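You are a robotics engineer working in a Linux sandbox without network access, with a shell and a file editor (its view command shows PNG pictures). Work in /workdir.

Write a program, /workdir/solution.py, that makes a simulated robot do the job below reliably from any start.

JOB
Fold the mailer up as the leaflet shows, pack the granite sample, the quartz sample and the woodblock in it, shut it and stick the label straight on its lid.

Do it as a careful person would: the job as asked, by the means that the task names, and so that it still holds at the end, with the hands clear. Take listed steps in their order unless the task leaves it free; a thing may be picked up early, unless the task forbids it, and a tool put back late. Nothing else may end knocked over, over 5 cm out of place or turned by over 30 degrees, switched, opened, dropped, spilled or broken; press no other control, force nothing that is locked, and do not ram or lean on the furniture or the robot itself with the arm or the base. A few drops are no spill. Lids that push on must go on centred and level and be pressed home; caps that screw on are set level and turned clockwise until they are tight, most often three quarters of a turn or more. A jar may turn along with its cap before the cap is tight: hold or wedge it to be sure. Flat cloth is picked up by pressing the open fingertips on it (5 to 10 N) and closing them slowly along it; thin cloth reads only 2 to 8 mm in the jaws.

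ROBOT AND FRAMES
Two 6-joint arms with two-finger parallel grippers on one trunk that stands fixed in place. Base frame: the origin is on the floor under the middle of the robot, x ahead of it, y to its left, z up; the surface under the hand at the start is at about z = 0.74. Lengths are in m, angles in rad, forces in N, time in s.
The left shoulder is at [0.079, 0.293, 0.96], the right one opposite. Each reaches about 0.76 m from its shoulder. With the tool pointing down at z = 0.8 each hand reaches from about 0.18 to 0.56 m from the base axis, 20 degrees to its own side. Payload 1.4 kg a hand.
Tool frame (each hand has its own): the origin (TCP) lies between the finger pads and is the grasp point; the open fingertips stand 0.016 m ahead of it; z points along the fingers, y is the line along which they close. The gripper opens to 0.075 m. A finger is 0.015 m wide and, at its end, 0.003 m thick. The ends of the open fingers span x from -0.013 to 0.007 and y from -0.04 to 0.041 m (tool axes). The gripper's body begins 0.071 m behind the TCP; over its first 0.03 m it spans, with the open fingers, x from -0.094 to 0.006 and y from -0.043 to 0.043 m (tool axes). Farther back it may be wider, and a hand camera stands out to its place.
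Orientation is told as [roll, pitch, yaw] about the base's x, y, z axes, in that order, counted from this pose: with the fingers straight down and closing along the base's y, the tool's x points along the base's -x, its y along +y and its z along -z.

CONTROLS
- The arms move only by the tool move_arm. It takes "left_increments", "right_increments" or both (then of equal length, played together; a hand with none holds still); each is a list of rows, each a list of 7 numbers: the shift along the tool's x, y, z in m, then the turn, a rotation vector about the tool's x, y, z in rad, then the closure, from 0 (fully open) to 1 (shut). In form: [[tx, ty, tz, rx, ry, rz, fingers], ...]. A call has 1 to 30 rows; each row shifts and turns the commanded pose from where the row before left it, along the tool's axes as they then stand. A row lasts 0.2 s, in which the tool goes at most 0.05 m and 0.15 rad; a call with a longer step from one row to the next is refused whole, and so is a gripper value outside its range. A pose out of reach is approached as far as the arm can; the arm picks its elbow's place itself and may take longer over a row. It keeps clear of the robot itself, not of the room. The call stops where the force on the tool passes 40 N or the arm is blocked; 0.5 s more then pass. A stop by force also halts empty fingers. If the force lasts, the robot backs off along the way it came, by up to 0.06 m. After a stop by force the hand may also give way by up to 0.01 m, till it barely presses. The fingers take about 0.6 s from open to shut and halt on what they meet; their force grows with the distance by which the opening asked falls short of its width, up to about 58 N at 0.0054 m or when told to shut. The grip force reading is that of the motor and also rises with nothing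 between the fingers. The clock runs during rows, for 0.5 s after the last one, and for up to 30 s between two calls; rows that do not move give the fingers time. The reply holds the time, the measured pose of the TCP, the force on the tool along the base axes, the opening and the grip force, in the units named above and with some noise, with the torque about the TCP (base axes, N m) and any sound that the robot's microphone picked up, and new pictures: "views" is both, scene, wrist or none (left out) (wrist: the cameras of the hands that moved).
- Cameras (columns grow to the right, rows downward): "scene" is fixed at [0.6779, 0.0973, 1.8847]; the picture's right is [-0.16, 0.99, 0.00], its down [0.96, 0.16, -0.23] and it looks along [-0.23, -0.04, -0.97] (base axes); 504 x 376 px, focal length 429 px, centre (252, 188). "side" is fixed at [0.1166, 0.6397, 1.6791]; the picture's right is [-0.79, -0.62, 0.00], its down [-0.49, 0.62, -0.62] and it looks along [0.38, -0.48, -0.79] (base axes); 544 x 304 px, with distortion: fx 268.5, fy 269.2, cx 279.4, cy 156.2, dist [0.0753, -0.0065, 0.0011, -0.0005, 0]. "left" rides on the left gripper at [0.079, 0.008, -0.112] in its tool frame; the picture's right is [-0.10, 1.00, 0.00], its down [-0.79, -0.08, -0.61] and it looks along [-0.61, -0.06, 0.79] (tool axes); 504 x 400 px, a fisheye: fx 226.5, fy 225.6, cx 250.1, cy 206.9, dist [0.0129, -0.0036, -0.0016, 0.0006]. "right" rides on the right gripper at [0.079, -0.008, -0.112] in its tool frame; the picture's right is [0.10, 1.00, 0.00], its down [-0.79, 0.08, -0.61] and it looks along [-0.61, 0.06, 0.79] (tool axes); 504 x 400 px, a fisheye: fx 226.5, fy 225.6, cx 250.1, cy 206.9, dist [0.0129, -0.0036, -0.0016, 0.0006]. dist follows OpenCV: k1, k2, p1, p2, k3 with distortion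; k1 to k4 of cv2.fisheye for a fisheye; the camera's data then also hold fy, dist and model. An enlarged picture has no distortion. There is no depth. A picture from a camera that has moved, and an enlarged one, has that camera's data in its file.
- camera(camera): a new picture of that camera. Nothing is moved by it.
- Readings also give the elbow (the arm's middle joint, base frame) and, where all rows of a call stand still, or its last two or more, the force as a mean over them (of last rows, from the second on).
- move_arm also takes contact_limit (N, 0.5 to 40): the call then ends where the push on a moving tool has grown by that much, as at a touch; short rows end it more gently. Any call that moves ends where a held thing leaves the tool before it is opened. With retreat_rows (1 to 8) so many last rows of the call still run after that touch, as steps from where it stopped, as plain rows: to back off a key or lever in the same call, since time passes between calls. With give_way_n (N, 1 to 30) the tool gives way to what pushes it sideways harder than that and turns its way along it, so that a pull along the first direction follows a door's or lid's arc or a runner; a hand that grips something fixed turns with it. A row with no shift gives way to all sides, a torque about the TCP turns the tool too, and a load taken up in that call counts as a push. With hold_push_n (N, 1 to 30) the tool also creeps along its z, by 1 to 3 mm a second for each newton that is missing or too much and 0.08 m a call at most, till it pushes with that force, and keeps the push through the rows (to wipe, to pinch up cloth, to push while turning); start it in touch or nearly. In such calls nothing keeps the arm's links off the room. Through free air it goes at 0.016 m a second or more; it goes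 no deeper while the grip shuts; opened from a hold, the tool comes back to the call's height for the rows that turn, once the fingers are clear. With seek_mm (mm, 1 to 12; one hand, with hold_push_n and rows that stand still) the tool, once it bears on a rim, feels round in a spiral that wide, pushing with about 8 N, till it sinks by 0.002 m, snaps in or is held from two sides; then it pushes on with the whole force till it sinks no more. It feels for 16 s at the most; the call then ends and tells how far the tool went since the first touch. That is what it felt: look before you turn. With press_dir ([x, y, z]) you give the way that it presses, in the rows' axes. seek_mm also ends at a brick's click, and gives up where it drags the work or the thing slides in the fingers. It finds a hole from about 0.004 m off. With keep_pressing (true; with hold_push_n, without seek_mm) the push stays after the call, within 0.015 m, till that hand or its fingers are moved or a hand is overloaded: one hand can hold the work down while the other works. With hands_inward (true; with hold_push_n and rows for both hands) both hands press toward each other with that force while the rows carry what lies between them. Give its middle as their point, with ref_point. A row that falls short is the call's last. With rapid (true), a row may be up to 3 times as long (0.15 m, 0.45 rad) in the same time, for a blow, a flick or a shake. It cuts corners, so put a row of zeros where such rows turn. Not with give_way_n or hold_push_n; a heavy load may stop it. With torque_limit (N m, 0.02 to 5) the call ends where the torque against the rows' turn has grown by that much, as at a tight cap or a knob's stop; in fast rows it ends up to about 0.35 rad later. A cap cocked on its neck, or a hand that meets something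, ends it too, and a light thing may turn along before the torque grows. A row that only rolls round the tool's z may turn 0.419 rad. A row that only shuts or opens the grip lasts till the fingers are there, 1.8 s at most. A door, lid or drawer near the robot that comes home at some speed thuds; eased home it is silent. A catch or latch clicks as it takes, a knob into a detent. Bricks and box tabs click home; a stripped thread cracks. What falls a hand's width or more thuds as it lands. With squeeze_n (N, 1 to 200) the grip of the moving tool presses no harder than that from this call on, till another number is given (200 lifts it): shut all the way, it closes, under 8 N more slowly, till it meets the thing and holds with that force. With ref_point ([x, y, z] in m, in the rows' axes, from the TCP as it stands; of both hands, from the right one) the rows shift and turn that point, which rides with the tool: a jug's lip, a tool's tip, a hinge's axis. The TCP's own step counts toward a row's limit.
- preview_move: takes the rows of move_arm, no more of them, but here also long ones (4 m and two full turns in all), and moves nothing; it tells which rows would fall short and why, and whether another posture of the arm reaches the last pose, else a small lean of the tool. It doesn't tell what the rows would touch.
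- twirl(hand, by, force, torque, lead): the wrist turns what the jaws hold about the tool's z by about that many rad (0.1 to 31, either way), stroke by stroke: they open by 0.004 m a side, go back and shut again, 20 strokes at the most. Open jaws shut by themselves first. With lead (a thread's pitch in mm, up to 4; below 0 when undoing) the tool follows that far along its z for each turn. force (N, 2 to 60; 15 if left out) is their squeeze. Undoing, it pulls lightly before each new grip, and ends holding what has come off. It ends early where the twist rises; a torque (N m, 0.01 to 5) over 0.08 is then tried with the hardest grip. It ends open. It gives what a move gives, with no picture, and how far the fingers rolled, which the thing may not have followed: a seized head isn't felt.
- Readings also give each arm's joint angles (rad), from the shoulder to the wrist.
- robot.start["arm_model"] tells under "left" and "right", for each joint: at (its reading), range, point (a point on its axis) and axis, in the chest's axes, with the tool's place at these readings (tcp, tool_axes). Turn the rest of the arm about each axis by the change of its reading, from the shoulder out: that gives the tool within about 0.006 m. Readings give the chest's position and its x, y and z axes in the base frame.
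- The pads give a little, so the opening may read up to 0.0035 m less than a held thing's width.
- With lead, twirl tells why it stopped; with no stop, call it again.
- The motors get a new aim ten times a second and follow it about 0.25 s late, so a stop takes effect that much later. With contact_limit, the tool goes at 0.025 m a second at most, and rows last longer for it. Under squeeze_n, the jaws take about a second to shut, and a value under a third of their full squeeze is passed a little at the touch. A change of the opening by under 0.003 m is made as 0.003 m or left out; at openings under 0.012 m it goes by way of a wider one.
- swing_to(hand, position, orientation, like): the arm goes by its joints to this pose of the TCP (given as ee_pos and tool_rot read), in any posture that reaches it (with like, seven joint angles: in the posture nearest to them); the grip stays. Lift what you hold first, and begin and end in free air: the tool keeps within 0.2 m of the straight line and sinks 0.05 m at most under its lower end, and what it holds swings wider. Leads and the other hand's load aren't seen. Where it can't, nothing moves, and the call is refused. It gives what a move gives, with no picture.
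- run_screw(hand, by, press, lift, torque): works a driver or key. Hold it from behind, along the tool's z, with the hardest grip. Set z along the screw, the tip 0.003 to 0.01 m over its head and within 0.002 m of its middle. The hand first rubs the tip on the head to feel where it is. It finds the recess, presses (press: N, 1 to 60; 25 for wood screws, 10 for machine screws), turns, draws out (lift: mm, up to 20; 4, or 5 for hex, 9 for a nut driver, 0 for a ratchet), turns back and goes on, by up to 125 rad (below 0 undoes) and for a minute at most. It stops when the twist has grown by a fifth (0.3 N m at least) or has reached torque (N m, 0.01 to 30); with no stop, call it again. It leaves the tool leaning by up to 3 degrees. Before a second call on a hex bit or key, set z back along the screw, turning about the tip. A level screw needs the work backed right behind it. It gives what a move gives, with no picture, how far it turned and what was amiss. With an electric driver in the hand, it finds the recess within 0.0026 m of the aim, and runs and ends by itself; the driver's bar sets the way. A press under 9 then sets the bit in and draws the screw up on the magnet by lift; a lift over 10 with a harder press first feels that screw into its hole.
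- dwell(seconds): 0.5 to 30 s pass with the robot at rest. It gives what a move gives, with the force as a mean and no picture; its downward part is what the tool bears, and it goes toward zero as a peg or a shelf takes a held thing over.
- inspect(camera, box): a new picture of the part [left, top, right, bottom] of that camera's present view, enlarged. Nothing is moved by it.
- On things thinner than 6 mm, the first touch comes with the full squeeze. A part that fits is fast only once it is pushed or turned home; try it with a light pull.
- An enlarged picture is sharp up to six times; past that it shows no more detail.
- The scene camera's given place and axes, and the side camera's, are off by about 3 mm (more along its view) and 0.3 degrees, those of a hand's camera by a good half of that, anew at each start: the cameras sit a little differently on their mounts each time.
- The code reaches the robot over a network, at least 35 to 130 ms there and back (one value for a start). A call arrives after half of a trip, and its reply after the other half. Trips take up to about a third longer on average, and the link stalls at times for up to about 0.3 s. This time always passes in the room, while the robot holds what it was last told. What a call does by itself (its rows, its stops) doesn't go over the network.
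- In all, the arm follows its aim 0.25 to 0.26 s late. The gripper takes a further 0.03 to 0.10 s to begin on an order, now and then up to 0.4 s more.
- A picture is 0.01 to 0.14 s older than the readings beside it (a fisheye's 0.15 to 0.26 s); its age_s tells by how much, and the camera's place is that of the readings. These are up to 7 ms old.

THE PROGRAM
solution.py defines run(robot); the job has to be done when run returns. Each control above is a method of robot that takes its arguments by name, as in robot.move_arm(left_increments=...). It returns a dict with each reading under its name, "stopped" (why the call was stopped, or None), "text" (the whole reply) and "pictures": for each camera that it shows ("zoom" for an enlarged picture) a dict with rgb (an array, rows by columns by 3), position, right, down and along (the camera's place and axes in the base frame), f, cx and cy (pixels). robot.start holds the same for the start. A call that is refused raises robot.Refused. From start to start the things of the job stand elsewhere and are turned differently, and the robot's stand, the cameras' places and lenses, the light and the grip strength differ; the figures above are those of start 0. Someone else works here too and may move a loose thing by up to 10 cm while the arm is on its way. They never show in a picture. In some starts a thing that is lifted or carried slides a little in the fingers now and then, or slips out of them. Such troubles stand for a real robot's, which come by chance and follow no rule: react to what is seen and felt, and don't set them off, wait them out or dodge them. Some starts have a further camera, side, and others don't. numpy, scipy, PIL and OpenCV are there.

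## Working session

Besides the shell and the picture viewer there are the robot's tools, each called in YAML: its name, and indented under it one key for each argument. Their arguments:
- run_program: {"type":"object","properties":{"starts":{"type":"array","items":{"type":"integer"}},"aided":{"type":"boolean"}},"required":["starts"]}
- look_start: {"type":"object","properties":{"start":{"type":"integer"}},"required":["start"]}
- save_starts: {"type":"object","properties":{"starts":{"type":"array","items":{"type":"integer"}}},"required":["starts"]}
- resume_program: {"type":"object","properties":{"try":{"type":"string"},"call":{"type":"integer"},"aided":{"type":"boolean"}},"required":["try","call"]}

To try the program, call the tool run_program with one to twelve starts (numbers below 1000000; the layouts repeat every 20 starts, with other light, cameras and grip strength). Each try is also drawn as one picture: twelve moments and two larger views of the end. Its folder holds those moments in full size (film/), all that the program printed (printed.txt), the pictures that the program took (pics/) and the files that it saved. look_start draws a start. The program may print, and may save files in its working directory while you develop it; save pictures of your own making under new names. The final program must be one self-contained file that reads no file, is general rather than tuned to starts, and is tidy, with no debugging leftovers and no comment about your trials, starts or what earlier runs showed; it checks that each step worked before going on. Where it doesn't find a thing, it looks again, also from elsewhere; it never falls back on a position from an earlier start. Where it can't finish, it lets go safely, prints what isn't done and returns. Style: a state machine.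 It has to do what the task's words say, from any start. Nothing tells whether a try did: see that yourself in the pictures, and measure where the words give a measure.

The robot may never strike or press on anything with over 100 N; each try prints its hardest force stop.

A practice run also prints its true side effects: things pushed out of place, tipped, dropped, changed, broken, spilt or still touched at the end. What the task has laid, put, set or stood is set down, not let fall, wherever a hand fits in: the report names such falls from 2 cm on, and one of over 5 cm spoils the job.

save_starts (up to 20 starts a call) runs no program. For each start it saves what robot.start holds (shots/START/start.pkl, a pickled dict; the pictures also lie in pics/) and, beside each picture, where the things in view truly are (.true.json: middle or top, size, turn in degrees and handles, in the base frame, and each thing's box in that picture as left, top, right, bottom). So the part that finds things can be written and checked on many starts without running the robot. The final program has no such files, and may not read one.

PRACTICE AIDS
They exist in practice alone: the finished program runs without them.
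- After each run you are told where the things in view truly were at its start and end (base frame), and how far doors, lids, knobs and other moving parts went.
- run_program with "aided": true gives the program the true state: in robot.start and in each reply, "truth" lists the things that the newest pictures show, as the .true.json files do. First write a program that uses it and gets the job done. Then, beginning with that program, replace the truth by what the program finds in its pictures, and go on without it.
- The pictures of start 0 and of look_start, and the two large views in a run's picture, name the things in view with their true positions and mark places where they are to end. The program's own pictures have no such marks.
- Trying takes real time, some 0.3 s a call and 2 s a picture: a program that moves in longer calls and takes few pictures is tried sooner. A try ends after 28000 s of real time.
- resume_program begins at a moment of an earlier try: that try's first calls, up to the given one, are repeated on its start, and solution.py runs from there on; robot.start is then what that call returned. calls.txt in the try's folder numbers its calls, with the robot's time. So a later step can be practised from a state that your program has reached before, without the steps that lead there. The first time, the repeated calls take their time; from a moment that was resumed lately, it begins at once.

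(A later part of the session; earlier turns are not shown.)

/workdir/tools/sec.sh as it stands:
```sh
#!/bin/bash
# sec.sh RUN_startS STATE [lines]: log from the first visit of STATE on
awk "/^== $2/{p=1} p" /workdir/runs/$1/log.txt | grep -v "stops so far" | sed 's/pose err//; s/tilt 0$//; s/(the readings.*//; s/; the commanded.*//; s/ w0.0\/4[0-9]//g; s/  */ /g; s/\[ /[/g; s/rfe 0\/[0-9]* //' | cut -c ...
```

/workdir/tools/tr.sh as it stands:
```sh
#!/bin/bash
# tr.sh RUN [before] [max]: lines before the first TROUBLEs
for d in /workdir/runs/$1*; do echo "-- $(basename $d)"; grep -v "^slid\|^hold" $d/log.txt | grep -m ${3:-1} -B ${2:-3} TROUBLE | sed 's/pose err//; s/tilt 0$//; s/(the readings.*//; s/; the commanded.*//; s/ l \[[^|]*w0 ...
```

```bash
cd /workdir; cat src/g_work.py; cat src/e_rig.py; cat dev.py
```

```text
BERTHS = (-52, 0, 52)
LIKELY = {**dict.fromkeys(NAMES, (0, 20, 50, 88)), "lid": (0, 11, 35, 66, 91)}
OTHER = {"left": "right", "right": "left"}
SHOULDER = {hand: np.array([0.06, 0.3 * s, 0.96]) for hand, s in SIDE.items()}


def misplacement(mailer, goal):
    """How far the mailer is from a pose, in units of 8 mm and 3 degrees."""
    return max(abs(wrap(goal.yaw - mailer.yaw)) / 0.05, np.linalg.norm((goal.p - mailer.p)[:2]) / 0.008)


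class Flap:
    """A panel that turns about its crease, from `out` toward `up`; all in the mailer's frame (mm, degrees, N)."""

    def __init__(self, crease, out, length, up=(0, 0, 1)):
        self.crease, self.out, self.up = np.array(crease, float), np.array(out, float), np.array(up, float)
        self.length = length

    def along(self, angle):
        c, s = cos_sin(angle)
        return self.out * c + self.up * s

    def at(self, angle, radius, behind=0.0):
        return self.crease + self.along(angle) * radius - self.along(angle + 90) * behind

    def push(self, angle, inward, onward):
        return self.along(angle + 90) * onward - self.along(angle) * inward


def hand_up(pose):
    """The way from the fingertips to the wrist in the mailer's frame."""
    return -(rot(EZ, math.pi / 2) @ tool(*pose))[:, 2]


def blend(x, marks, values):
    return np.array([np.interp(x, marks, column) for column in zip(*values)])


def sweep(first, last, step):
    return np.linspace(first, last, math.ceil(abs(last - first) / step) + 1)


def land(u, v, z=CARD, push=4.0, over=110.0, **aim):
    """The way down onto a level surface, ending with a push on it."""
    return [dict(at=(u, v, over), push=(0, 0, 0), **aim), dict(at=(u, v, z + 14)), dict(at=(u, v, z - 1), pace=4),
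            dict(push=(0, 0, -push))]


class Bench:
    """Moves and looks in the mailer's own frame.

    Ways are written for the right hand as the one that acts and the left as its helper, in mm, degrees and N,
    with the tool as (heading, tilt, lean) and a heading of 0 toward the lid. For the left hand they are mirrored."""

    def __init__(self, robot):
        self.rig = Rig(robot)
        self.arms = self.rig.arms
        self.mailer = self.station = None
        self.hand, self.attempt = "right", 0
        self.in_work, self.doubtful = (), ()
        self.blocks, self.berths = [], list(BERTHS)
        self.clicks_before = {}

    def to_base(self, point):
        flip, out = np.array([-SIDE[self.hand], 1, 1]), dict(point)
        if "at" in point:
            out["at"] = self.mailer.at(*flip * point["at"])
        if "push" in point:
            out["push"] = self.mailer.R @ (flip * point["push"])
        if "tool" in point:
            R = point["tool"] if np.ndim(point["tool"]) == 2 else tool(*point["tool"])
            mirror = np.diag([1, flip[0], 1])
            out["tool"] = self.mailer.R @ rot(EZ, math.pi / 2) @ mirror @ R @ mirror
        for key, factor in (("pad", int(flip[0])), ("gap", MM), ("pace", MM)):
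            if key in point:
                out[key] = point[key] * factor
        return out

    def ways(self, act, helper):
        return {hand: [self.to_base(p) for p in way]
                for hand, way in ((self.hand, act), (OTHER[self.hand], helper)) if way}

    def work(self, act=(), helper=(), rest=0, **options):
        self.rig.go(self.ways(act, helper), rest, **options)

    def place_of(self, hand):
        """Where a hand's fingertips are, as the ways name places."""
        return (self.arms[hand].tip - self.mailer.p) @ self.mailer.R / MM * (-SIDE[self.hand], 1, 1)

    def aim_of(self, hand):
        return (self.arms[hand].aim["at"] - self.mailer.p) @ self.mailer.R / MM * (-SIDE[self.hand], 1, 1)

    def lift_off(self, hand, height=110.0, gap=8.0):
        """The way straight up from wherever the hand is. The jaws part first, as card can wedge between shut ones."""
        u, v, z = self.aim_of(hand)
        return [dict(push=(0, 0, 0)), dict(gap=max(gap, self.arms[hand].aim["gap"] / MM), rows=2), dict(at=(u, v, max(z, height)))]

    def pressing(self, hand):
        return np.any(self.arms[hand].aim["push"])

    def require_grip(self, hand, what):
        if self.arms[hand].width < 0.0008:
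            raise Trouble(f"{what} is not in the jaws")

    def press_on(self, hand, spot, push, pose):
        """Sets a hand's shut fingertips down on a narrow spot; what it misses from just above is made up for."""
        role, spot = "act" if hand == self.hand else "helper", np.array(spot, float)
        over = dict(at=(*spot[:2], max(self.aim_of(hand)[2], spot[2] + 15)), tool=pose, gap=0, pad=0, push=(0, 0, 0))
        self.work(**{role: [over, dict(at=spot + (0, 0, 10), pace=15)]}, rest=2)
        spot -= (self.place_of(hand) - self.aim_of(hand)) * (1, 1, 0)
        self.work(**{role: [dict(at=spot - (0, 0, 1), pace=4), dict(push=(0, 0, -push), rows=3)]}, rest=2)

    def park(self, *hands):
        """Takes hands up and back to their own sides, out of the scene camera's way."""
        ways = {}
        for hand in hands:
            at = self.arms[hand].aim["at"]
            ways[hand] = [dict(push=NO_PUSH), dict(at=np.r_[at[:2], max(at[2], 0.88)], pace=0.04),
                          dict(at=np.array([0.21, 0.46 * SIDE[hand], 0.93]), tool=tool(40 * SIDE[hand]), pad=0, pace=0.04)]
        self.rig.go(ways)

    def match(self, view, expect):
        """The mailer as it best fits a view, with these guesses for its panels' angles, and how well it does."""
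        doubt = np.diag([0.008, 0.008, 0.001, 0.003, 0.003, 0.04]) ** 2

        def fit(guess, handicap):
            seen, _, agreeing = fit_mailer(view, guess, doubt, dict.fromkeys(expect, 8.0))
            return agreeing - gainsaying(view, seen) - handicap, seen, guess

        guesses = itertools.product(*map(np.atleast_1d, expect.values()))
        fits = [fit(self.mailer.folded(dict(zip(expect, angles))), 10 * (k > 0)) for k, angles in enumerate(guesses)]
        likeliest = sorted(fits, key=merit_of)[-6:]
        if likeliest[-1][0] < 150:
            fits += [fit(search_near(view, guess), 25) for _, _, guess in likeliest]
        return max(fits, key=merit_of)[:2]

    def observe(self, hand=None, expect=None):
        """Finds the mailer anew, and the angles of the panels that `expect` has guesses for, the likeliest first.

        A place other than the known one has to be seen twice; the other hand's and the scene camera are asked if need be."""
        doubts = {name: self.mailer.angles[name] for name in self.doubtful}
        expect = {**{name: (now, *(a for a in LIKELY[name] if abs(a - now) > 9)) for name, now in doubts.items()}, **(expect or {})}
        fits = []
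        for camera in (hand, hand, OTHER[hand], None) if hand else (None,):
            if len(fits) == 1:
                self.rig.wait(0.5)
            view = self.rig.look(camera) if camera else self.rig.overview(self.mailer.at(0, 47, 0))
            agreeing, seen = self.match(view, expect)
            witnesses = [self.mailer] * (agreeing >= 40) + [other for _, other in fits] * (agreeing >= 120)
            if any(misplacement(seen, other) < 0.8 for other in witnesses):
                break
            fits.append((agreeing, seen))
        else:
            agreeing, seen = max(fits, key=merit_of)
        if agreeing < 40:
            raise Trouble("the mailer is not to be made out")
        self.mailer = Mailer(seen.p, rot(EZ, seen.yaw), seen.angles)
        return agreeing

    def glance(self, expect):
        """The angles of some panels as the acting hand sees them from close by; the mailer's place is left as it is."""
        return self.match(self.rig.look(self.hand), expect)[1].angles

    def angle(self, part):
        """How far a panel is folded; of a pair, the one on the acting hand's side."""
        return self.mailer.angles[part if part in PANELS else f"{self.hand} {part}"]

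    def require(self, name, least):
        if self.mailer.angles[name] < least:
            raise Trouble(f"the {name} panel is folded by {self.mailer.angles[name]:.0f} degrees only")

TIP = 0.016
OPEN = 0.075
STIFFNESS = np.array([88.0, 78.0, 82.0, 10.5, 10.2, 10.5])
FLEX = np.array([0.0026, 0.0007, 0.0013, 0.007, 0.008, 0.0126])
FRICTION = np.radians([0.15, 0.4, 0.45, 0.35, 0.2, 0.15])
NO_PUSH = np.zeros(3)


class Trouble(Exception):
    """A step could not be carried out as planned."""


def cross_matrix(v):
    return np.cross(np.eye(3), v)


def hand_skin():
    """Points on the hand (tool frame, fingers shut), and which finger's opening moves each of them."""
    points = [(x, side * y, h, side) for h, back, thick in ((0, 5, 2), (12, 16, 5), (30, 33, 9), (52, 54, 19), (68, 94, 26))
              for x in np.linspace(-back, 7, 2 + back // 18) for y in (0, thick) for side in (-1, 1)]
    points += [(x, y, h, 0) for x in np.linspace(-96, 7, 6) for y in np.linspace(-43, 43, 5) for h in (80, 105)]
    points += [(30 * c - 44, 30 * s, h, 0) for c, s in map(cos_sin, range(0, 360, 45)) for h in (125, 145, 165)]
    points += [(*(18 * unit(way) + (86, 0, 137)), 0) for way in itertools.product((-1, 0, 1), repeat=3) if any(way)]
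    points += [(x, 0, 137, 0) for x in (10, 30, 50)]
    points = np.array(points, float)
    return np.c_[points[:, :2] * MM, TIP - points[:, 2] * MM], points[:, 3]


SKIN, SKIN_FINGER = hand_skin()
TRUNK = Box((0, 0, 0), (0.328, 0.8, 0.128), TABLE)


def skin_at(p, R, gap):
    return p + (SKIN + np.outer(SKIN_FINGER, EY) * gap / 2) @ R.T


class Arm:
    """One arm: how it truly stands for its readings, and what to command for a wanted pose and push.

    An aim is a dict: `at`, the place of the fingertips (of one of them with `pad` = +-1); `tool`, the tool's axes;
    `gap`, the opening; `push`, the force that the tips are to exert."""

    def __init__(self, hand, reading):
        self.hand = hand
        self.home = solve_arm(hand, np.array([0.38, 0.3 * SIDE[hand], 0.85]), DOWN)
        self.set_errors(np.zeros(15))
        self.reading, self.aim = reading, {"pad": 0, "push": NO_PUSH, "gap": reading[hand + "_width"]}
        self.let_be()
        (p, R), camera = self.commanded, Picture(reading["pictures"][hand])
        self.camera = R.T @ (camera.position - p), camera.axes @ R

    def set_errors(self, errors):
        """The joints' offsets, the camera's shift and turn on its mount, and the tool's shift at the home pose."""
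        self.offsets, self.mount = errors[:6], errors[6:12]
        self.shift = errors[12:] + chain(self.hand, self.home)[2] - chain(self.hand, self.home + self.offsets)[2]

    def let_be(self):
        """Takes the present pose as the commanded one, as the robot does after a stop."""
        self.commanded, self.in_step = self.read_pose, False
        self.aim = {**self.aim, "at": self.tip, "tool": self.pose[1], "push": NO_PUSH}
        self.drag = np.zeros(6)

    @property
    def read_pose(self):
        return np.array(self.reading[self.hand + "_ee_pos"]), from_rpy(self.reading[self.hand + "_tool_rot"])

    @property
    def angles(self):
        """The joint readings; the tool's pose tells them more steadily, except near a straight elbow."""
        read, q = np.delete(np.array(self.reading[self.hand + "_joint angles"]), 2), solve_arm(self.hand, *self.read_pose)
        return q if np.abs(q - read).max() < 0.03 else read

    @property
    def width(self):
        return self.reading[self.hand + "_width"]

    @property
    def squeeze(self):
        return self.reading[self.hand + "_finger_force"]

    @property
    def push(self):
        return -np.array(self.reading.get(self.hand + "_mean force", self.reading[self.hand + "_wrist_force"]))

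    @property
    def true_angles(self):
        points, axes, p, _ = chain(self.hand, self.angles)
        load = self.push if np.any(self.aim["push"]) else NO_PUSH
        return self.angles + self.offsets - FLEX * (np.cross(axes, p - points) @ load)

    @property
    def pose(self):
        _, _, p, R = chain(self.hand, self.true_angles)
        return p + self.shift, R

    @property
    def tip(self):
        p, R = self.pose
        return p + R @ self.tip_offset(self.aim)

    @staticmethod
    def tip_offset(aim):
        return np.array([0, aim["pad"] * aim["gap"] / 2, TIP])

    def tcp(self, aim):
        return aim["at"] - aim["tool"] @ self.tip_offset(aim), aim["tool"]

    def joints(self, aim):
        p, R = self.tcp(aim)
        return solve_arm(self.hand, p - self.shift, R)

    def wanted(self, aim):
        """The joint angles to command for an aim, with the joints' offsets and their give under its push allowed for."""
        q = self.joints(aim)
        points, axes, _, _ = chain(self.hand, q)
        torque = np.cross(axes, aim["at"] - self.shift - points) @ aim.get("push", NO_PUSH)
        return q - self.offsets + torque * (1 / STIFFNESS + FLEX)

    def off_trunk(self, aim):
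        """How far (m) the commanded hand stays from the robot's trunk, where the robot reckons with open fingers."""
        return TRUNK.distance(skin_at(*chain(self.hand, self.wanted(aim))[2:], OPEN)).min()

    def eased(self, aim):
        """The aim with the tool turned about its tips just so far that it stays off the joints' stops and the trunk."""
        def room(turned):
            p, R = self.tcp(turned)
            return min(margin(self.hand, p - self.shift, R, self.offsets) - 0.04, 6 * (self.off_trunk(turned) - 0.011))

        for _ in range(40):
            if room(aim) > 0:
                break
            aim = max(({**aim, "tool": aim["tool"] @ rot(axis, turn)} for axis in np.eye(3) for turn in (-0.01, 0.01)), key=room)
        return aim

    def steps(self, way):
        """The aims of a way, one for each row. `pace` (m) and `rows` in a waypoint slow its stretch down."""
        a, out = self.aim, []
        for point in way:
            b = {key: point.get(key, a[key]) for key in a}
            a = {**a, "pad": b["pad"], "at": self.tcp(a)[0] + a["tool"] @ self.tip_offset({**a, "pad": b["pad"]})}
            b["at"] = point.get("at", a["at"])
            turn = rotvec(a["tool"].T @ b["tool"])
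            if np.linalg.norm(turn) > 2:
                turn = max(turn, turn - 2 * math.pi * unit(turn), key=lambda t: margin(
                    self.hand, (self.tcp(a)[0] + self.tcp(b)[0]) / 2, a["tool"] @ from_rotvec(t / 2)))
            first, last = self.joints(a), self.joints(b)
            count = math.ceil(max(point.get("rows", 1), np.linalg.norm(b["at"] - a["at"]) / point.get("pace", 0.03),
                                  np.linalg.norm(turn) / 0.12, np.linalg.norm(b["push"] - a["push"]) / 6,
                                  np.abs(last - first).max() / 0.14,
                                  abs(b["gap"] - a["gap"]) / 0.025) - 1e-9)
            for t in np.arange(1, count + 1) / count:
                out.append({**{key: a[key] + (b[key] - a[key]) * t for key in ("at", "gap", "push")},
                            "tool": a["tool"] @ from_rotvec(turn * t), "pad": b["pad"]})
< truncated lines 327-436 >
...[row[hand][3] if hand in row else arm.aim for row in rows]
                                      for hand, arm in self.arms.items()})
                continue
            for hand, (_, *state) in chunk[-1].items():
                self.arms[hand].commanded, self.arms[hand].drag, self.arms[hand].aim = state
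            if reply["stopped"] or "out of reach" in reply["text"]:
                for hand in SIDE if reply["stopped"] else chunk[0]:
                    self.arms[hand].let_be()
                return False
        return True

    def go(self, ways, rest=0, **options):
        """A move that has to run to its end."""
        if not self.move(ways, rest, **options):
            raise Trouble("a move was stopped on its way")

    def wait(self, seconds):
        self.take(self.robot.dwell(seconds=seconds))

    def snap(self, hand):
        """A picture of a hand's camera, taken with the arm at rest, and the joint readings that place it."""
        arm = self.arms[hand]
        for _ in range(3):
            (p, R), view = arm.read_pose, View(self.robot.camera(camera=hand)["pictures"][hand])
            if np.linalg.norm(p + R @ arm.camera[0] - view.position) < 0.004:
                break
            self.wait(0.6)
        return view, arm.true_angles - arm.offsets

    def look(self, hand):
        view, q = self.snap(hand)
        self.arms[hand].place_view(view, q)
        return view

    def place_scene(self, view):
        view.position = view.nominal[0] + self.scene_error[:3]
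        view.axes = view.nominal[1] @ from_rotvec(self.scene_error[3:]).T
        return view

    def overview(self, around=None, half=0.3):
        """A picture of the scene camera, enlarged around a place if one is given."""
        if around is None or self.scene is None:
            view = self.scene = View(self.robot.camera(camera="scene")["pictures"]["scene"])
        else:
            height, width = self.scene.red.shape
            size = half * self.scene.f[0] / np.linalg.norm(around - self.scene.position) * np.array([width / height, 1])
            middle = self.scene.project(around)
            box = np.clip(np.r_[middle - size, middle + size], 0, [width, height] * 2)
            view = View(self.robot.inspect(camera="scene", box=[int(b) for b in box])["pictures"]["zoom"])
        view.nominal = view.position, view.axes
        return self.place_scene(view)

    def calibrate(self, shots, scene, blank):
        """Finds the arms' and the cameras' errors from pictures of the flat blank.

        Returns the blank and how many pictures the worse of the two hands has added."""
        arm_spread = np.r_[np.radians([0.7, 0.6, 0.7, 2.8, 2.2, 2.4]), [0.0016] * 3, [0.003] * 3, [0.003] * 3]
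        prior = np.diag(1 / np.r_[arm_spread, arm_spread, [0.003] * 3, [0.004] * 3, 0.03, 0.03, 0.1] ** 2)
        noise = np.diag([0.0008] * 3 + [0.003] * 3) ** 2
        x, doubt, used = np.zeros(39), np.linalg.inv(prior), []
        start = np.array([*blank.p[:2], blank.yaw])
        for searches in ([(40, 28, 18, 12, 8, 5, 3), (16, 10, 6, 4, 3)], [(24, 14, 8, 5, 3), (8, 5, 3)], [(6, 4, 3, 3)]):
            knowledge, pull, used = prior.copy(), -prior @ x, []
            for hand, view, q in [("scene", scene, None)] + shots:
                H = np.zeros((6, 39))
                if hand == "scene":
                    self.place_scene(view)
                    H[:, 30:36] = np.eye(6)
                else:
                    first = 15 * list(SIDE).index(hand)
                    H[:, first:first + 15] = self.arms[hand].place_view(view, q)
                H[:3] -= cross_matrix(blank.p - view.position) @ H[3:]
                H = -H
                H[[0, 1, 5], [36, 37, 38]] = 1
                spread = H @ doubt @ H.T + noise
                seen, told, agreeing = max((fit_mailer(view, blank, 4 * spread, reaches=r) for r in searches),
                                           key=lambda fit: fit[2])
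                miss = np.r_[seen.p - blank.p, rotvec(seen.R @ blank.R.T)]
                blur = np.linalg.inv(told + np.eye(6))
                if agreeing >= 130:
                    weight = np.linalg.inv(blur + noise) / (1 + miss @ np.linalg.solve(blur + spread, miss) / 20)
                    knowledge += H.T @ weight @ H
                    pull += H.T @ weight @ miss
                    used.append(hand)
            doubt = np.linalg.inv(knowledge)
            x = x + doubt @ pull
            for arm, errors in zip(self.arms.values(), (x[:15], x[15:30])):
                arm.set_errors(errors)
            self.scene_error = x[30:36]
            blank = Mailer.lying(*(start + x[36:]))
        for arm in self.arms.values():
            arm.aim = {**arm.aim, "at": arm.tip, "tool": arm.pose[1]}
        return blank, min(used.count(hand) for hand in SIDE)


import base64, zlib, pickle, time, traceback
np.set_printoptions(precision=1, suppress=True, linewidth=200)
LOG = open("log.txt", "w"); TRACE = open("trace.pkl", "wb")
def log(*a): print(*a, file=LOG, flush=True)
SHORT = {"front": "front wall", "back": "back wall", "lid": "lid", "tuck": "tuck flap"}
for _s in SIDE:
    SHORT.update({_s + " front ear": _s + " front ear", _s + " back ear": _s + " back ear", _s + " outer": _s + " outer wall",
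                  _s + " top": _s + " wall top", _s + " inner": _s + " inner wall", _s + " wing": _s + " lid wing"})
LAYOUTS = [(0.404, 0.047), (0.349, 0.118), (0.415, 0.061), (0.454, -0.037), (0.474, -0.094), (0.36, 0.131), (0.49, -0.028), (0.469, 0.162), (0.34, 0.088), (0.451, 0.098), (0.453, 0.157), (0.448, 0.02), (0.426, 0.05), (0.451, 0.333), (0.472, 0.073), (0.497, 0.134), (0.352, 0.002), (0.449, 0.017), (0.455, 0.194), (0.417, 0.177)]
def abbr(n): return "".join(w[0] for w in n.split()) if " " in n else n[:4]


class Tap:
    """Counts calls and keeps the truth."""
    def __init__(s, robot, n=0):
        s.r, s.n, s.start, s.Refused, s.truth, s.t = robot, n, robot.start, robot.Refused, {}, robot.start.get("t", 0)
        s.keep(robot.start); s.job = None
        if "left" not in (s.start.get("pictures") or {}):
            dummy = dict(rgb=np.zeros((4, 4, 3), np.uint8), position=[0, 0, 0], right=[1, 0, 0], down=[0, 1, 0], along=[0, 0, 1], f=1, cx=1, cy=1)
            s.start = {**s.start, "pictures": {"left": dummy, "right": dummy}}
    def keep(s, r):
        if r.get("truth"): s.truth = {e["name"]: e for e in r["truth"]}
        s.t = r.get("t", s.t)
    def __getattr__(s, name):
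        def call(**k):
            s.n += 1
            r = getattr(s.r, name)(**k); s.keep(r)
            rec = {q: v for q, v in r.items() if q not in ("pictures",)}
            rec.update(n=s.n, call=name, opts={q: v for q, v in k.items() if "incr" not in q}, cams=list(r.get("pictures") or []))
            j = s.job
            if j and j.mailer: rec.update(mailer=(j.mailer.p, j.mailer.R, dict(j.mailer.angles)), hand=j.hand, scene_error=j.rig.scene_error,
                arms={h: dict(offsets=a.offsets, mount=a.mount, shift=a.shift, camera=a.camera, q=a.true_angles - a.offsets, aim=a.aim) for h, a in j.arms.items()})
            pickle.dump(rec, TRACE); TRACE.flush()
            if name not in ("camera", "inspect"):
                for l in r["text"].split("\n"):
                    if not l.startswith(("t:", "left_", "right_", "chest")) and "joints allow" not in l and "stops so far" not in l and l.strip(): log("   TEXT #%d" % s.n, l[:200])
            return r
        return call


class Dev(Job):
    now = None
    def __init__(s, robot):
        s.tap = Tap(robot); super().__init__(s.tap); s.tap.job = s
    def true_angles(s):
        return {n: s.tap.truth["mailer " + t]["now"] for n, t in SHORT.items() if "mailer " + t in s.tap.truth}
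    def true_pose(s):
        m = s.tap.truth.get("mailer")
        if not m or s.mailer is None: return ""
        return "pose err %s %.1f tilt %s" % ((s.mailer.at(0, 0, 1.5) - m["centre"]) @ s.mailer.R * 1000, math.degrees(wrap(s.mailer.yaw - math.radians(m["yaw"]))), m.get("tilt"))
    def hands(s, only_helper=False):
        out = ""
        for h in (s.hand, OTHER[s.hand]):
            a = s.arms[h]
            if (h == s.hand and not only_helper) or np.any(a.aim["push"]):
                out += " %s %s d%s F%s w%.1f/%.0f" % (h[0], np.round(s.aim_of(h)).astype(int), np.round(s.place_of(h) - s.aim_of(h)).astype(int), np.round(a.push @ s.mailer.R * (-SIDE[s.hand], 1, 1)).astype(int), a.width * 1000, a.reading.get(h + '_finger_force', 0))
        return out
    def note(s, tag, cams=None):
        if "dry" in s.tap.start: return
        if tag in ("hold", "slid"): return log(tag + s.hands(True))
        if s.now not in VERBOSE and tag != "failed": return log("%s #%d t%.0f" % (tag, s.tap.n, s.tap.t) + s.hands())
        angles, pose, first = {}, "", s.tap.n + 1
        for c in cams or (s.hand,):
            if c in SIDE: s.tap.camera(camera=c)
            elif c in s.cams or c == "label":
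                p, size = (s.arms["right"].tip, 0.08) if c == "label" else (s.mailer.at(0, 20, 40), 0.2) if s.mailer.angles["lid"] < 80 else (s.mailer.at(10, 0, 66), 0.09)
                if c == "label": c = "side" if "side" in s.cams else "scene"
                pic = Picture(s.cams[c]); u, v = pic.project(p); k = size * pic.f[0] / np.linalg.norm(p - pic.position); H, W = pic.rgb.shape[:2]
                s.tap.inspect(camera=c, box=[int(max(0, u - k * W / H)), int(max(0, v - k)), int(min(W, u + k * W / H)), int(min(H, v + k))])
            angles.update(s.true_angles()); pose = s.true_pose() or pose
            e = s.tap.truth.get("label")
            if e and hasattr(s, "spin"): angles = {}; pose = "label %s yaw %.1f tilt %s size %s" % ((e["centre"] - s.mailer.p) @ s.mailer.R * 1000, e["yaw"] - math.degrees(s.mailer.yaw), e["tilt"], e["size"])
        log("%s #%d t%.0f" % (tag, first, s.tap.t) + s.hands(), "|", " ".join("%s=%.0f" % (abbr(n), a) for n, a in angles.items() if abs(a) > 1 or abs(s.mailer.angles[n]) > 1), "|", pose)
    def observe(s, hand=None, expect=None):
        if "dry" in s.tap.start:
            s.mailer = s.mailer.folded({n: float(np.ravel(a)[0]) for n, a in (expect or {}).items()}); return 200
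        n = super().observe(hand, expect); t = s.true_angles()
        log("  look #%d %s n=%d" % (s.tap.n, hand, n), " ".join("%s %.0f/%s" % (abbr(m), s.mailer.angles[m], "%.0f" % t[m] if m in t else "?") for m in NAMES[1:] if m in (expect or {}) or abs(t.get(m, s.mailer.angles[m]) - s.mailer.angles[m]) > 3), s.true_pose())
        if CHEAT: s.mailer = s.mailer.folded(t)
        return n
    def true_blocks(s):
        return [np.r_[e["centre"][:2], math.radians(e["yaw"] + 90)] for n, e in s.tap.truth.items() if n.endswith("sample") or n == "woodblock"]
    def take_stock(s):
        super().take_stock(); tb = s.true_blocks(); e = s.tap.truth.get("label")
        err = lambda b, t: "%.0f,%.0f,%.0f" % (*(b[:2] - t[:2]) * 1000, (math.degrees(b[2] - t[2]) + 90) % 180 - 90)
        log("  stock #%d" % s.tap.n, [("%.3f,%.3f" % tuple(b[:2]), err(b, min(tb, key=lambda t: np.linalg.norm(t[:2] - b[:2]))) if tb else "") for b in s.blocks],
            e and err(s.label, np.r_[e["centre"][:2], math.radians(e["yaw"] + 90)]), s.true_pose())
    def drag(s, b, g):
        log("  drag %.3f,%.3f -> %.3f,%.3f" % (*b[:2], *g[:2])); super().drag(b, g)
    def stroke(s, g, *a):
        m = s.mailer; super().stroke(g, *a)
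        log("  stroke (%.3f %.3f %.0f) -> (%.3f %.3f %.0f) miss %s %.1f" % (*m.p[:2], math.degrees(m.yaw), *g.p[:2], math.degrees(g.yaw), (s.mailer.p - g.p)[:2] * 1000, math.degrees(wrap(s.mailer.yaw - g.yaw))))
    def save(s, state):
        keep = pack_up({k: v for k, v in s.__dict__.items() if k not in ("tap", "rig", "arms", "cams", "zone")})
        arms = {h: {k: v for k, v in a.__dict__.items()} for h, a in s.arms.items()}
        for a in arms.values(): a["reading"] = {k: v for k, v in a["reading"].items() if k not in ("pictures", "text", "truth")}
        cams = {c: {k: v for k, v in d.items() if k != "rgb"} | {"shape": np.shape(d["rgb"])} for c, d in s.cams.items()}
        open("state_%03d_%s.pkl" % (s.tap.n, state), "wb").write(zlib.compress(pickle.dumps(dict(state=state, n=s.tap.n, t=s.tap.t, keep=keep, arms=arms, cams=cams, scene_error=s.rig.scene_error))))
    def restore(s, d):
        s.__dict__.update(unpack(d["keep"])); s.tap.n = d["n"]; s.rig.scene_error = d["scene_error"]
        for h, a in d["arms"].items(): s.arms[h].__dict__.update(a)
        s.cams = {c: {**v, "rgb": np.zeros(v["shape"], np.uint8) + 50} for c, v in d["cams"].items()}
        s.rig.scene = View(s.cams["scene"]); return d["state"] if d["state"] and not START else START


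def pack_up(x):
    if type(x).__name__ in ("Box", "Ground", "Mailer"): return {"__class": type(x).__name__, **pack_up(x.__dict__)}
    if isinstance(x, dict): return {k: pack_up(v) for k, v in x.items()}
    if isinstance(x, list): return [pack_up(v) for v in x]
    return x.astype(np.float16) if isinstance(x, np.ndarray) and x.size > 1e4 and x.dtype == np.float32 else x
def unpack(x):
    if isinstance(x, dict) and "__class" in x:
        o = object.__new__(globals()[x["__class"]]); o.__dict__.update({k: unpack(v) for k, v in x.items() if k != "__class"}); return o
    if isinstance(x, dict): return {k: unpack(v) for k, v in x.items()}
    if isinstance(x, list): return [unpack(v) for v in x]
    return x.astype(np.float32) if isinstance(x, np.ndarray) and x.dtype == np.float16 else x


VERBOSE = ("first_side", "second_side", "shut", "lay_label", "rub", "check")
LIMIT = dict(first_side=800, back_wall=800, second_side=900, shut=1150)


def dev_step(s, state):
    if state == STOP: return None
    s.visits = getattr(s, "visits", 0) + 1; s.now = state
    if s.visits > 60 or s.tap.t > LIMIT.get(state, 1300): return None
    log("== %s #%d t%.0f" % (state, s.tap.n, s.tap.t))
    try: state = Job.step(s, state)
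    except Trouble as e:
        log("TROUBLE %s" % e); s.note("failed", ("left", "right", "side"))
        if not RETRY: return None
        raise
    s.tap.dwell(seconds=0.5); s.save(state); return state
Dev.step = dev_step


def run(robot):
    job = Dev(robot); state = "survey"
    if "scene" in (robot.start.get("pictures") or {}) and robot.start.get("t", 0) == 0:
        m = job.tap.truth.get("mailer"); job.layout = m and int(np.argmin(np.linalg.norm(np.array(LAYOUTS) - m["centre"][:2], axis=1)))
        job.cams = {c: d for c, d in robot.start["pictures"].items() if c in ("scene", "side")}
    else:
        saved = [pickle.loads(zlib.decompress(base64.b64decode(b))) for b in SAVED]
        key = lambda r: np.r_[r["left_ee_pos"], r["right_ee_pos"]]
        state = job.restore(min(saved, key=lambda d: np.linalg.norm(key(d["arms"]["left"]["reading"]) - key(robot.start)) if "left_ee_pos" in robot.start else 0))
    try: job.run(state)
    except Exception as e:
        log(traceback.format_exc()); print("CRASH", e)
```

```bash
cd /workdir; tools/tr.sh 065 2>&1 | cut -c1-220 | head -150
```

```text
-- 065_start141
pinched 13 #329 t610 l [ 99 -12  24] d[-3 -3 -1] F[2 0 0] w8.7/13 r [-100   13   41] d[-7 -1  0] F[  0   0 -12] w2.3/20 | lfe=90 lbe=90 lo=90 lt=65 li=115 rfe=80 rbe=89 ro=33 rt=28 |  [-5.1 -0.3 -0.4] 1.0 
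pinched 11 #335 t619 l [ 99 -12  24] d[-2 -2  1] F[1 1 0] w8.7/24 r [-100   13   41] d[-7 -1  0] F[  1  -1 -11] w2.3/20 | lfe=90 lbe=90 lo=90 lt=68 li=112 rfe=79 rbe=89 ro=32 rt=28 |  [-4.   0.7 -1.4] 1.0 
   TEXT #338 stopped in row 5 (left hand): the force on the tool passed its limit at 40 N 
TROUBLE a move was stopped on its way
-- 065_start143
-- 065_start145
pinched 11 #236 t497 l [ 99 -12  24] d[-6 -1  1] F[-1  0  0] w21.1/15 r [-103   12   42] d[-1 -2  1] F[  1   2 -14] w2.0/51 | lfe=89 lbe=90 lo=89 lt=91 li=73 rfe=82 rbe=88 ro=39 rt=29 ri=1 |  [-3.9  3.1 -2.2] 0.6 
pinched 14 #244 t510 l [ 99 -12  24] d[-4 -2 -1] F[0 0 3] w16.9/10 r [-103   12   42] d[-1 -1  1] F[  2   1 -13] w2.1/51 | lfe=89 lbe=90 lo=89 lt=76 li=95 rfe=83 rbe=89 ro=39 rt=29 ri=1 |  [-2.9  3.1 -4.2] 0.6 tilt 2
   TEXT #247 stopped in row 7 (left hand): the force on the tool passed its limit at 40 N 
TROUBLE a move was stopped on its way
-- 065_start146
  look #109 right n=436   [-3.7  1.9  1.5] 0.7 
  stroke (0.389 0.004 -34) -> (0.363 0.071 -70) miss [ 7.6 -9.5] 10.7
   TEXT #110 left hand out of reach, approached as far as the arm can: row 4 (row 4: the arm would meet the other arm; short by 0.003 m and 0.0 rad)
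TROUBLE a move was stopped on its way
-- 065_start150
  look #155 right n=402 fron 88/86 lfe 0/-9  [-3.7  4.1  2.3] -0.4 
ear folded #158 t286 r [ 63 -39  19] d[ -2 -10   3] F[-1  1 -2] w0.0/40 l [-60  25   6] d[-4  3  1] F[  0   0 -19] w0.0/41
  look #162 right n=352 fron 89/86 lfe 0/-9 rfe 30/5  [-2.6  3.5  2.6] -0.7 
TROUBLE the right front ear panel is folded by 30 degrees only
-- 065_start151
rolled #285 t570 l [ 98 -12  22] d[ 7 -7 -4] F[0 1 0] w17.2/0 r [-105   15   41] d[-15   5   0] F[  3   0 -11] w2.7/22 | lfe=90 lbe=90 lo=90 lt=22 li=2 rfe=81 rbe=95 ro=38 rt=30 ri=1 |  [-28.4   2.1  -0.3] -2.9 
pinched 13 #288 t573| lfe=90 lbe=90 lo=90 lt=22 li=2 rfe=81 rbe=95 ro=38 rt=30 ri=1 |  [-28.4   2.1  -0.3] -2.9 
let go 47 #291 t575 l [102 -20  88] d[3 0 1] F[0 0 0] w30.0/0 r [-105   15   41] d[-15   5   0] F[  3   1 -12] w2.7/22 | lfe=90 lo=90 lt=22 li=2 lw=-6 rfe=81 rbe=95 ro=38 rt=30 ri=1 |  [-28.4   2.1  -0.3] -3.9 
TROUBLE the left side's tabs do not click home
-- 065_start152
pried #156 t328 l [197   0  85] d[-26   5 -13] F[-1  1  0] w70.5/0 r [-50   8   4] d[ 3 -1  4] F[  0   0 -19] w0.0/39
  look #158 left n=246 lo 1/0 lt 11/14  [-2.3  1.9 -1.7] 0.3 
   TEXT #159 stopped in row 20 (left hand): the force on the tool passed its limit at 40 N 
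TROUBLE a move was stopped on its way
-- 065_start154
-- 065_start155
pinched 11 #302 t581 r [ 99 -12  24] d[-11   0   2] F[0 0 0] w19.3/11 l [-67 -61  49] d[-3  3 -2] F[  2  -1 -12] w2.5/57 | fron=90 lfe=90 lo=90 lt=81 li=98 rfe=90 rbe=90 ro=89 rt=86 ri=80 |  [ 7.3  1.8 -1.1] -0.3 
pinched 14 #310 t593 r [ 99 -12  24] d[-7 -2 -3] F[1 0 3] w15.1/10 l [-67 -61  49] d[-1  1 -2] F[  1   0 -11] w2.5/57 | fron=90 lfe=90 lo=90 lt=81 li=98 rfe=90 rbe=90 ro=89 rt=73 ri=99 |  [ 5.3  2.7 -1.1] -0.3 tilt 1
   TEXT #313 stopped in row 4 (right hand): the force on the tool passed its limit at 40 N 
TROUBLE a move was stopped on its way
-- 065_start156
rolled #300 t598 r [ 98 -12  22] d[-6 -2  7] F[-2  1 -5] w21.2/34 l [-65 -59  49] d[-1 -1 -3] F[  0  -1 -11] w2.5/57 | fron=90 lfe=90 lo=90 lt=82 li=98 rfe=90 rbe=90 ro=89 rt=95 ri=68 |  [ 1.5  1.5 -1.7] 0.3 
pinched 13 #303 t601 r [ 99 -12  24] d[-6 -2  5] F[ 0  0 -2] w19.1/12 l [-65 -59  49] d[-1 -1 -3] F[  0   0 -11] w2.5/57 | fron=90 lfe=90 lo=90 lt=82 li=98 rfe=90 rbe=90 ro=89 rt=86 ri=80 |  [ 1.5  1.5 -1.7] 0.3 
   TEXT #306 stopped in row 8 (right hand): the arm was blocked
TROUBLE a move was stopped on its way
-- 065_start157
-- 065_start158
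  stock #331 [('0.591,0.444', '-1,3,-1'), ('0.388,0.501', '-2,3,-5')] 1,1,1  [-1.7  3.2  0.5] -0.5 
gripped #334 t660 l [398 199  10] d[ 0 -3 -4] F[0 0 0] w39.6/59
   TEXT #336 stopped in row 19 (left hand): the held thing left the tool
TROUBLE a move was stopped on its way
```

```bash
cd /workdir; tools/sec.sh 065_start151 sides 40 230; tools/sec.sh 065_start151 first_side 16 260
```

```text
== sides #161 t316
 look #164 right n=296 [-0.4 -1.2 -1.4] 0.4 
hold l [-50 8 4] d[-1 -1 2] F[1 1 -20] w0.0/35
pried #167 t330 r [197 0 85] d[-17 1 -9] F[-2 1 -1] w69.8/1 l [-50 8 4] d[-1 -1 2] F[1 1 -20] w0.0/34
 look #169 right n=245 ro 2/0 rt 25/29 [1.4 -3. -1. ] 0.9 
caught #170 t339 r [173 10 75] d[0 -1 -2] F[-2 1 1] w43.3/1 l [-52 10 5] d[0 0 3] F[0 0 -20] w0.0/35
folded #171 t342 r [60 0 99] d[-3 5 3] F[-2 0 -1] w34.3/0 l [-52 10 5] d[-1 -1 3] F[1 1 -20] w0.0/35
 look #173 right n=426 ro 42/? rt 28/30 [-2.7 1.4 0.4] 0.2 
== sides #175 t348
 look #178 left n=229 [-2.8 -2.2 -0.7] -0.0 
hold r [-50 8 4] d[3 1 4] F[0 1 -20] w0.0/38
pried #181 t363 l [197 0 85] d[-26 4 -14] F[-1 1 0] w69.4/0 r [-50 8 4] d[3 1 4] F[0 0 -19] w0.0/37
 look #183 left n=222 lo 1/-0 lt 7/10 [-4.5 -2.7 -1.1] -0.3 
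caught #184 t371 l [183 3 93] d[-3 -4 -2] F[0 1 0] w43.7/0 r [-52 9 4] d[3 1 4] F[0 -1 -19] w0.0/38
folded #185 t374 l [76 0 108] d[-1 4 2] F[-1 0 -1] w34.3/0 r [-52 9 4] d[3 0 4] F[0 1 -19] w0.0/38
 look #187 left n=335 lo 43/? lt 13/13 [-0.4 0.3 -0.8] 0.2 
== to_last_place #189 t380
== nudge_front #190 t381
 look #192 left n=274 fron 82/79 [-2. 0.4 -1.7] 0.0 
hold r [-50 8 4] d[0 -2 3] F[1 0 -13] w0.0/38
nudged #194 t389 l [60 -70 45] d[0 -1 2] F[0 3 -2] w0.0/37 r [-50 8 4] d[1 -2 4] F[0 0 -15] w0.0/39
 look #197 left n=258 fron 87/86 ro 42/38 [-2.7 -0.1 -1. ] -0.0 
== back_wall #198 t404
 look #200 right n=252 rbe 84/84 ro 42/38 [-1.1 1.2 -0.2] 0.0 
hold l [45 -15 4] d[-2 -2 3] F[2 2 -23] w0.0/36
gripped 2 #203 t414 r [104 105 41] d[0 5 0] F[0 0 0] w2.3/20 l [45 -15 4] d[-1 -2 3] F[1 1 -24] w0.0/36
cranked #204 t417 r [108 78 58] d[0 9 -1] F[0 -7 4] w2.3/21 l [45 -15 4] d[0 0 4] F[2 6 -24] w0.0/37
cranked #205 t419 r [108 51 60] d[-2 3 2] F[0 -7 -2] w2.3/21 l [45 -15 4] d[0 0 4] F[2 6 -22] w0.0/36
cranked #206 t420 r [105 31 53] d[-1 -8 -4] F[1 -7 -2] w2.3/21 l [45 -15 4] d[1 0 5] F[2 7 -25] w0.0/36
cranked #207 t422 r [101 17 41] d[-2 0 3] F[0 -3 -7] w2.3/21 l [45 -15 4] d[0 -1 3] F[2 5 -24] w0.0/36
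pressed #209 t425 r [101 17 41] d[-1 1 2] F[-1 1 -12] w2.3/21 l [45 -15 4] d[0 -3 2] F[2 2 -25] w0.0/36
held #210 t428 r [101 17 41] d[0 -1 1] F[-1 1 -11] w2.3/21
== first_side #211 t429
 look #213 left n=126 back 94/92 lo 40/? rbe 84/88 ro 42/38 [-5.4 2. -0.3] 0.1 
stood #215 t436 l [96 -12 116] d[45 2 -5] F[-9 0 -2] w69.0/0 r [-105 15 41] d[-10 2 0] F[3 1 -13] w2.7/23 | back=92 lt=18 li=4 rfe=81 rbe=88 ro=38 rt=30 ri=1 | [-15.4 -0.9 -3.3] 0.1 tilt 2
tipped #217 t442 l [79 -12 79] d[2 -12 -7] F[-3 1 -4] w69.8/1 r [-105 15 41] d[-17 3 0] F[2 0 -10] w2.7/22 | lfe=89 lbe=89 lo=85 lt=22 rfe=81 rbe=94 ro=38 rt=30 ri=1 | [-29.4 2.1 -0.3] -2.9 
embraced #219 t444 l [85 -12 73] d[0 -15 -13] F[0 -1 0] w30.0/0 r [-105 15 41] d[-18 4 1] F[4 -1 -12] w2.7/22 | lfe=89 lbe=89 lo=85 lt=22 rfe=81 rbe=94 ro=38 rt=30 ri=1 | [-29.4 2.1 -0.3] -2.9 
creasing #221 t446 l [87 -12 62] d[5 -26 -28] F[0 0 0] w26.9/0 r [-105 15 41] d[-18 4 0] F[3 0 -12] w2.7/22 | lfe=89 lbe=89 lo=85 lt=22 rfe=81 rbe=94 ro=38 rt=30 ri=1 | [-29.4 2.1 -0.3] -2.9 
creased #223 t455 l [87 -12 62] d[5 -26 -28] F[0 0 0] w26.9/0 r [-105 15 41] d[-17 4 1] F[3 0 -12] w2.7/23 | lfe=89 lbe=89 lo=84 lt=22 rfe=81 rbe=94 ro=38 rt=30 ri=1 | [-29.4 2.1 -0.3] -2.9 
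rolling #225 t457 l [72 -12 50] d[9 -15 -11] F[-2 0 -2] w33.5/0 r [-105 15 41] d[-17 4 0] F[3 0 -11] w2.7/23 | lfe=89 lbe=89 lo=86 lt=17 rfe=81 rbe=94 ro=38 rt=30 ri=1 | [-29.4 2.1 -0.3] -2.9 
== first_side #211 t429
 look #213 left n=126 back 94/92 lo 40/? rbe 84/88 ro 42/38 [-5.4 2. -0.3] 0.1 
stood #215 t436 l [96 -12 116] d[45 2 -5] F[-9 0 -2] w69.0/0 r [-105 15 41] d[-10 2 0] F[3 1 -13] w2.7/23 | back=92 lt=18 li=4 rfe=81 rbe=88 ro=38 rt=30 ri=1 | [-15.4 -0.9 -3.3] 0.1 tilt 2
tipped #217 t442 l [79 -12 79] d[2 -12 -7] F[-3 1 -4] w69.8/1 r [-105 15 41] d[-17 3 0] F[2 0 -10] w2.7/22 | lfe=89 lbe=89 lo=85 lt=22 rfe=81 rbe=94 ro=38 rt=30 ri=1 | [-29.4 2.1 -0.3] -2.9 
embraced #219 t444 l [85 -12 73] d[0 -15 -13] F[0 -1 0] w30.0/0 r [-105 15 41] d[-18 4 1] F[4 -1 -12] w2.7/22 | lfe=89 lbe=89 lo=85 lt=22 rfe=81 rbe=94 ro=38 rt=30 ri=1 | [-29.4 2.1 -0.3] -2.9 
creasing #221 t446 l [87 -12 62] d[5 -26 -28] F[0 0 0] w26.9/0 r [-105 15 41] d[-18 4 0] F[3 0 -12] w2.7/22 | lfe=89 lbe=89 lo=85 lt=22 rfe=81 rbe=94 ro=38 rt=30 ri=1 | [-29.4 2.1 -0.3] -2.9 
creased #223 t455 l [87 -12 62] d[5 -26 -28] F[0 0 0] w26.9/0 r [-105 15 41] d[-17 4 1] F[3 0 -12] w2.7/23 | lfe=89 lbe=89 lo=84 lt=22 rfe=81 rbe=94 ro=38 rt=30 ri=1 | [-29.4 2.1 -0.3] -2.9 
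rolling #225 t457 l [72 -12 50] d[9 -15 -11] F[-2 0 -2] w33.5/0 r [-105 15 41] d[-17 4 0] F[3 0 -11] w2.7/23 | lfe=89 lbe=89 lo=86 lt=17 rfe=81 rbe=94 ro=38 rt=30 ri=1 | [-29.4 2.1 -0.3] -2.9 
rolled #227 t460 l [98 -12 22] d[7 -8 -3] F[-1 0 -1] w17.2/0 r [-105 15 41] d[-16 4 1] F[2 1 -13] w2.7/22 | lfe=90 lbe=90 lo=90 lt=23 li=2 rfe=81 rbe=94 ro=38 rt=30 ri=1 | [-29.4 2.1 -0.3] -2.9 
pinched 13 #230 t463 l [99 -12 24] d[3 -2 0] F[0 0 0] w0.0/8 r [-105 15 41] d[-17 4 0] F[3 0 -12] w2.7/22 | lfe=90 lbe=90 lo=90 lt=22 li=2 rfe=81 rbe=94 ro=38 rt=30 ri=1 | [-29.4 2.1 -0.3] -2.9 
let go 14 #233 t466 l [102 -20 88] d[2 2 1] F[0 0 0] w30.0/0 r [-105 15 41] d[-17 4 0] F[3 0 -12] w2.7/22 | lfe=90 lo=90 lt=22 li=2 lw=-6 rfe=81 rbe=94 ro=38 rt=30 ri=1 | [-29.4 2.1 -0.3] -2.9 
stood again #236 t476 l [105 -12 51] d[3 1 0] F[-4 1 0] w59.3/0 r [-105 15 41] d[-17 4 1] F[3 0 -12] w2.7/23 | lfe=89 lbe=90 lo=89 lt=32 li=9 rfe=81 rbe=94 ro=38 rt=30 ri=1 | [-29.4 2.1 -0.3] -2.9 
embraced #238 t478 l [85 -12 73] d[-1 -14 -11] F[0 0 0] w30.4/0 r [-105 15 41] d[-17 4 0] F[4 0 -12] w2.7/22 | lfe=89 lbe=90 lo=89 lt=24 li=2 rfe=81 rbe=94 ro=38 rt=30 ri=1 | [-29.4 2.1 -0.3] -2.9 
creasing #240 t480 l [87 -12 62] d[6 -27 -28] F[0 0 0] w24.6/0 r [-105 15 41] d[-17 4 0] F[3 0 -12] w2.7/23 | lfe=89 lbe=90 lo=89 lt=23 li=2 rfe=81 rbe=94 ro=38 rt=30 ri=1 | [-29.4 2.1 -0.3] -2.9 
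creased #242 t489 l [87 -12 62] d[7 -27 -28] F[0 0 0] w24.6/0 r [-105 15 41] d[-16 4 0] F[3 0 -11] w2.7/23 | lfe=89 lbe=90 lo=89 lt=22 li=2 rfe=81 rbe=94 ro=38 rt=30 ri=1 | [-29.4 2.1 -0.3] -2.9 
rolling #244 t491 l [72 -12 50] d[7 -15 -12] F[-1 0 0] w33.5/0 r [-105 15 41] d[-17 4 0] F[3 0 -11] w2.7/22 | lfe=89 lbe=90 lo=89 lt=19 li=2 rfe=81 rbe=94 ro=38 rt=30 ri=1 | [-29.4 2.1 -0.3] -2.9 
```

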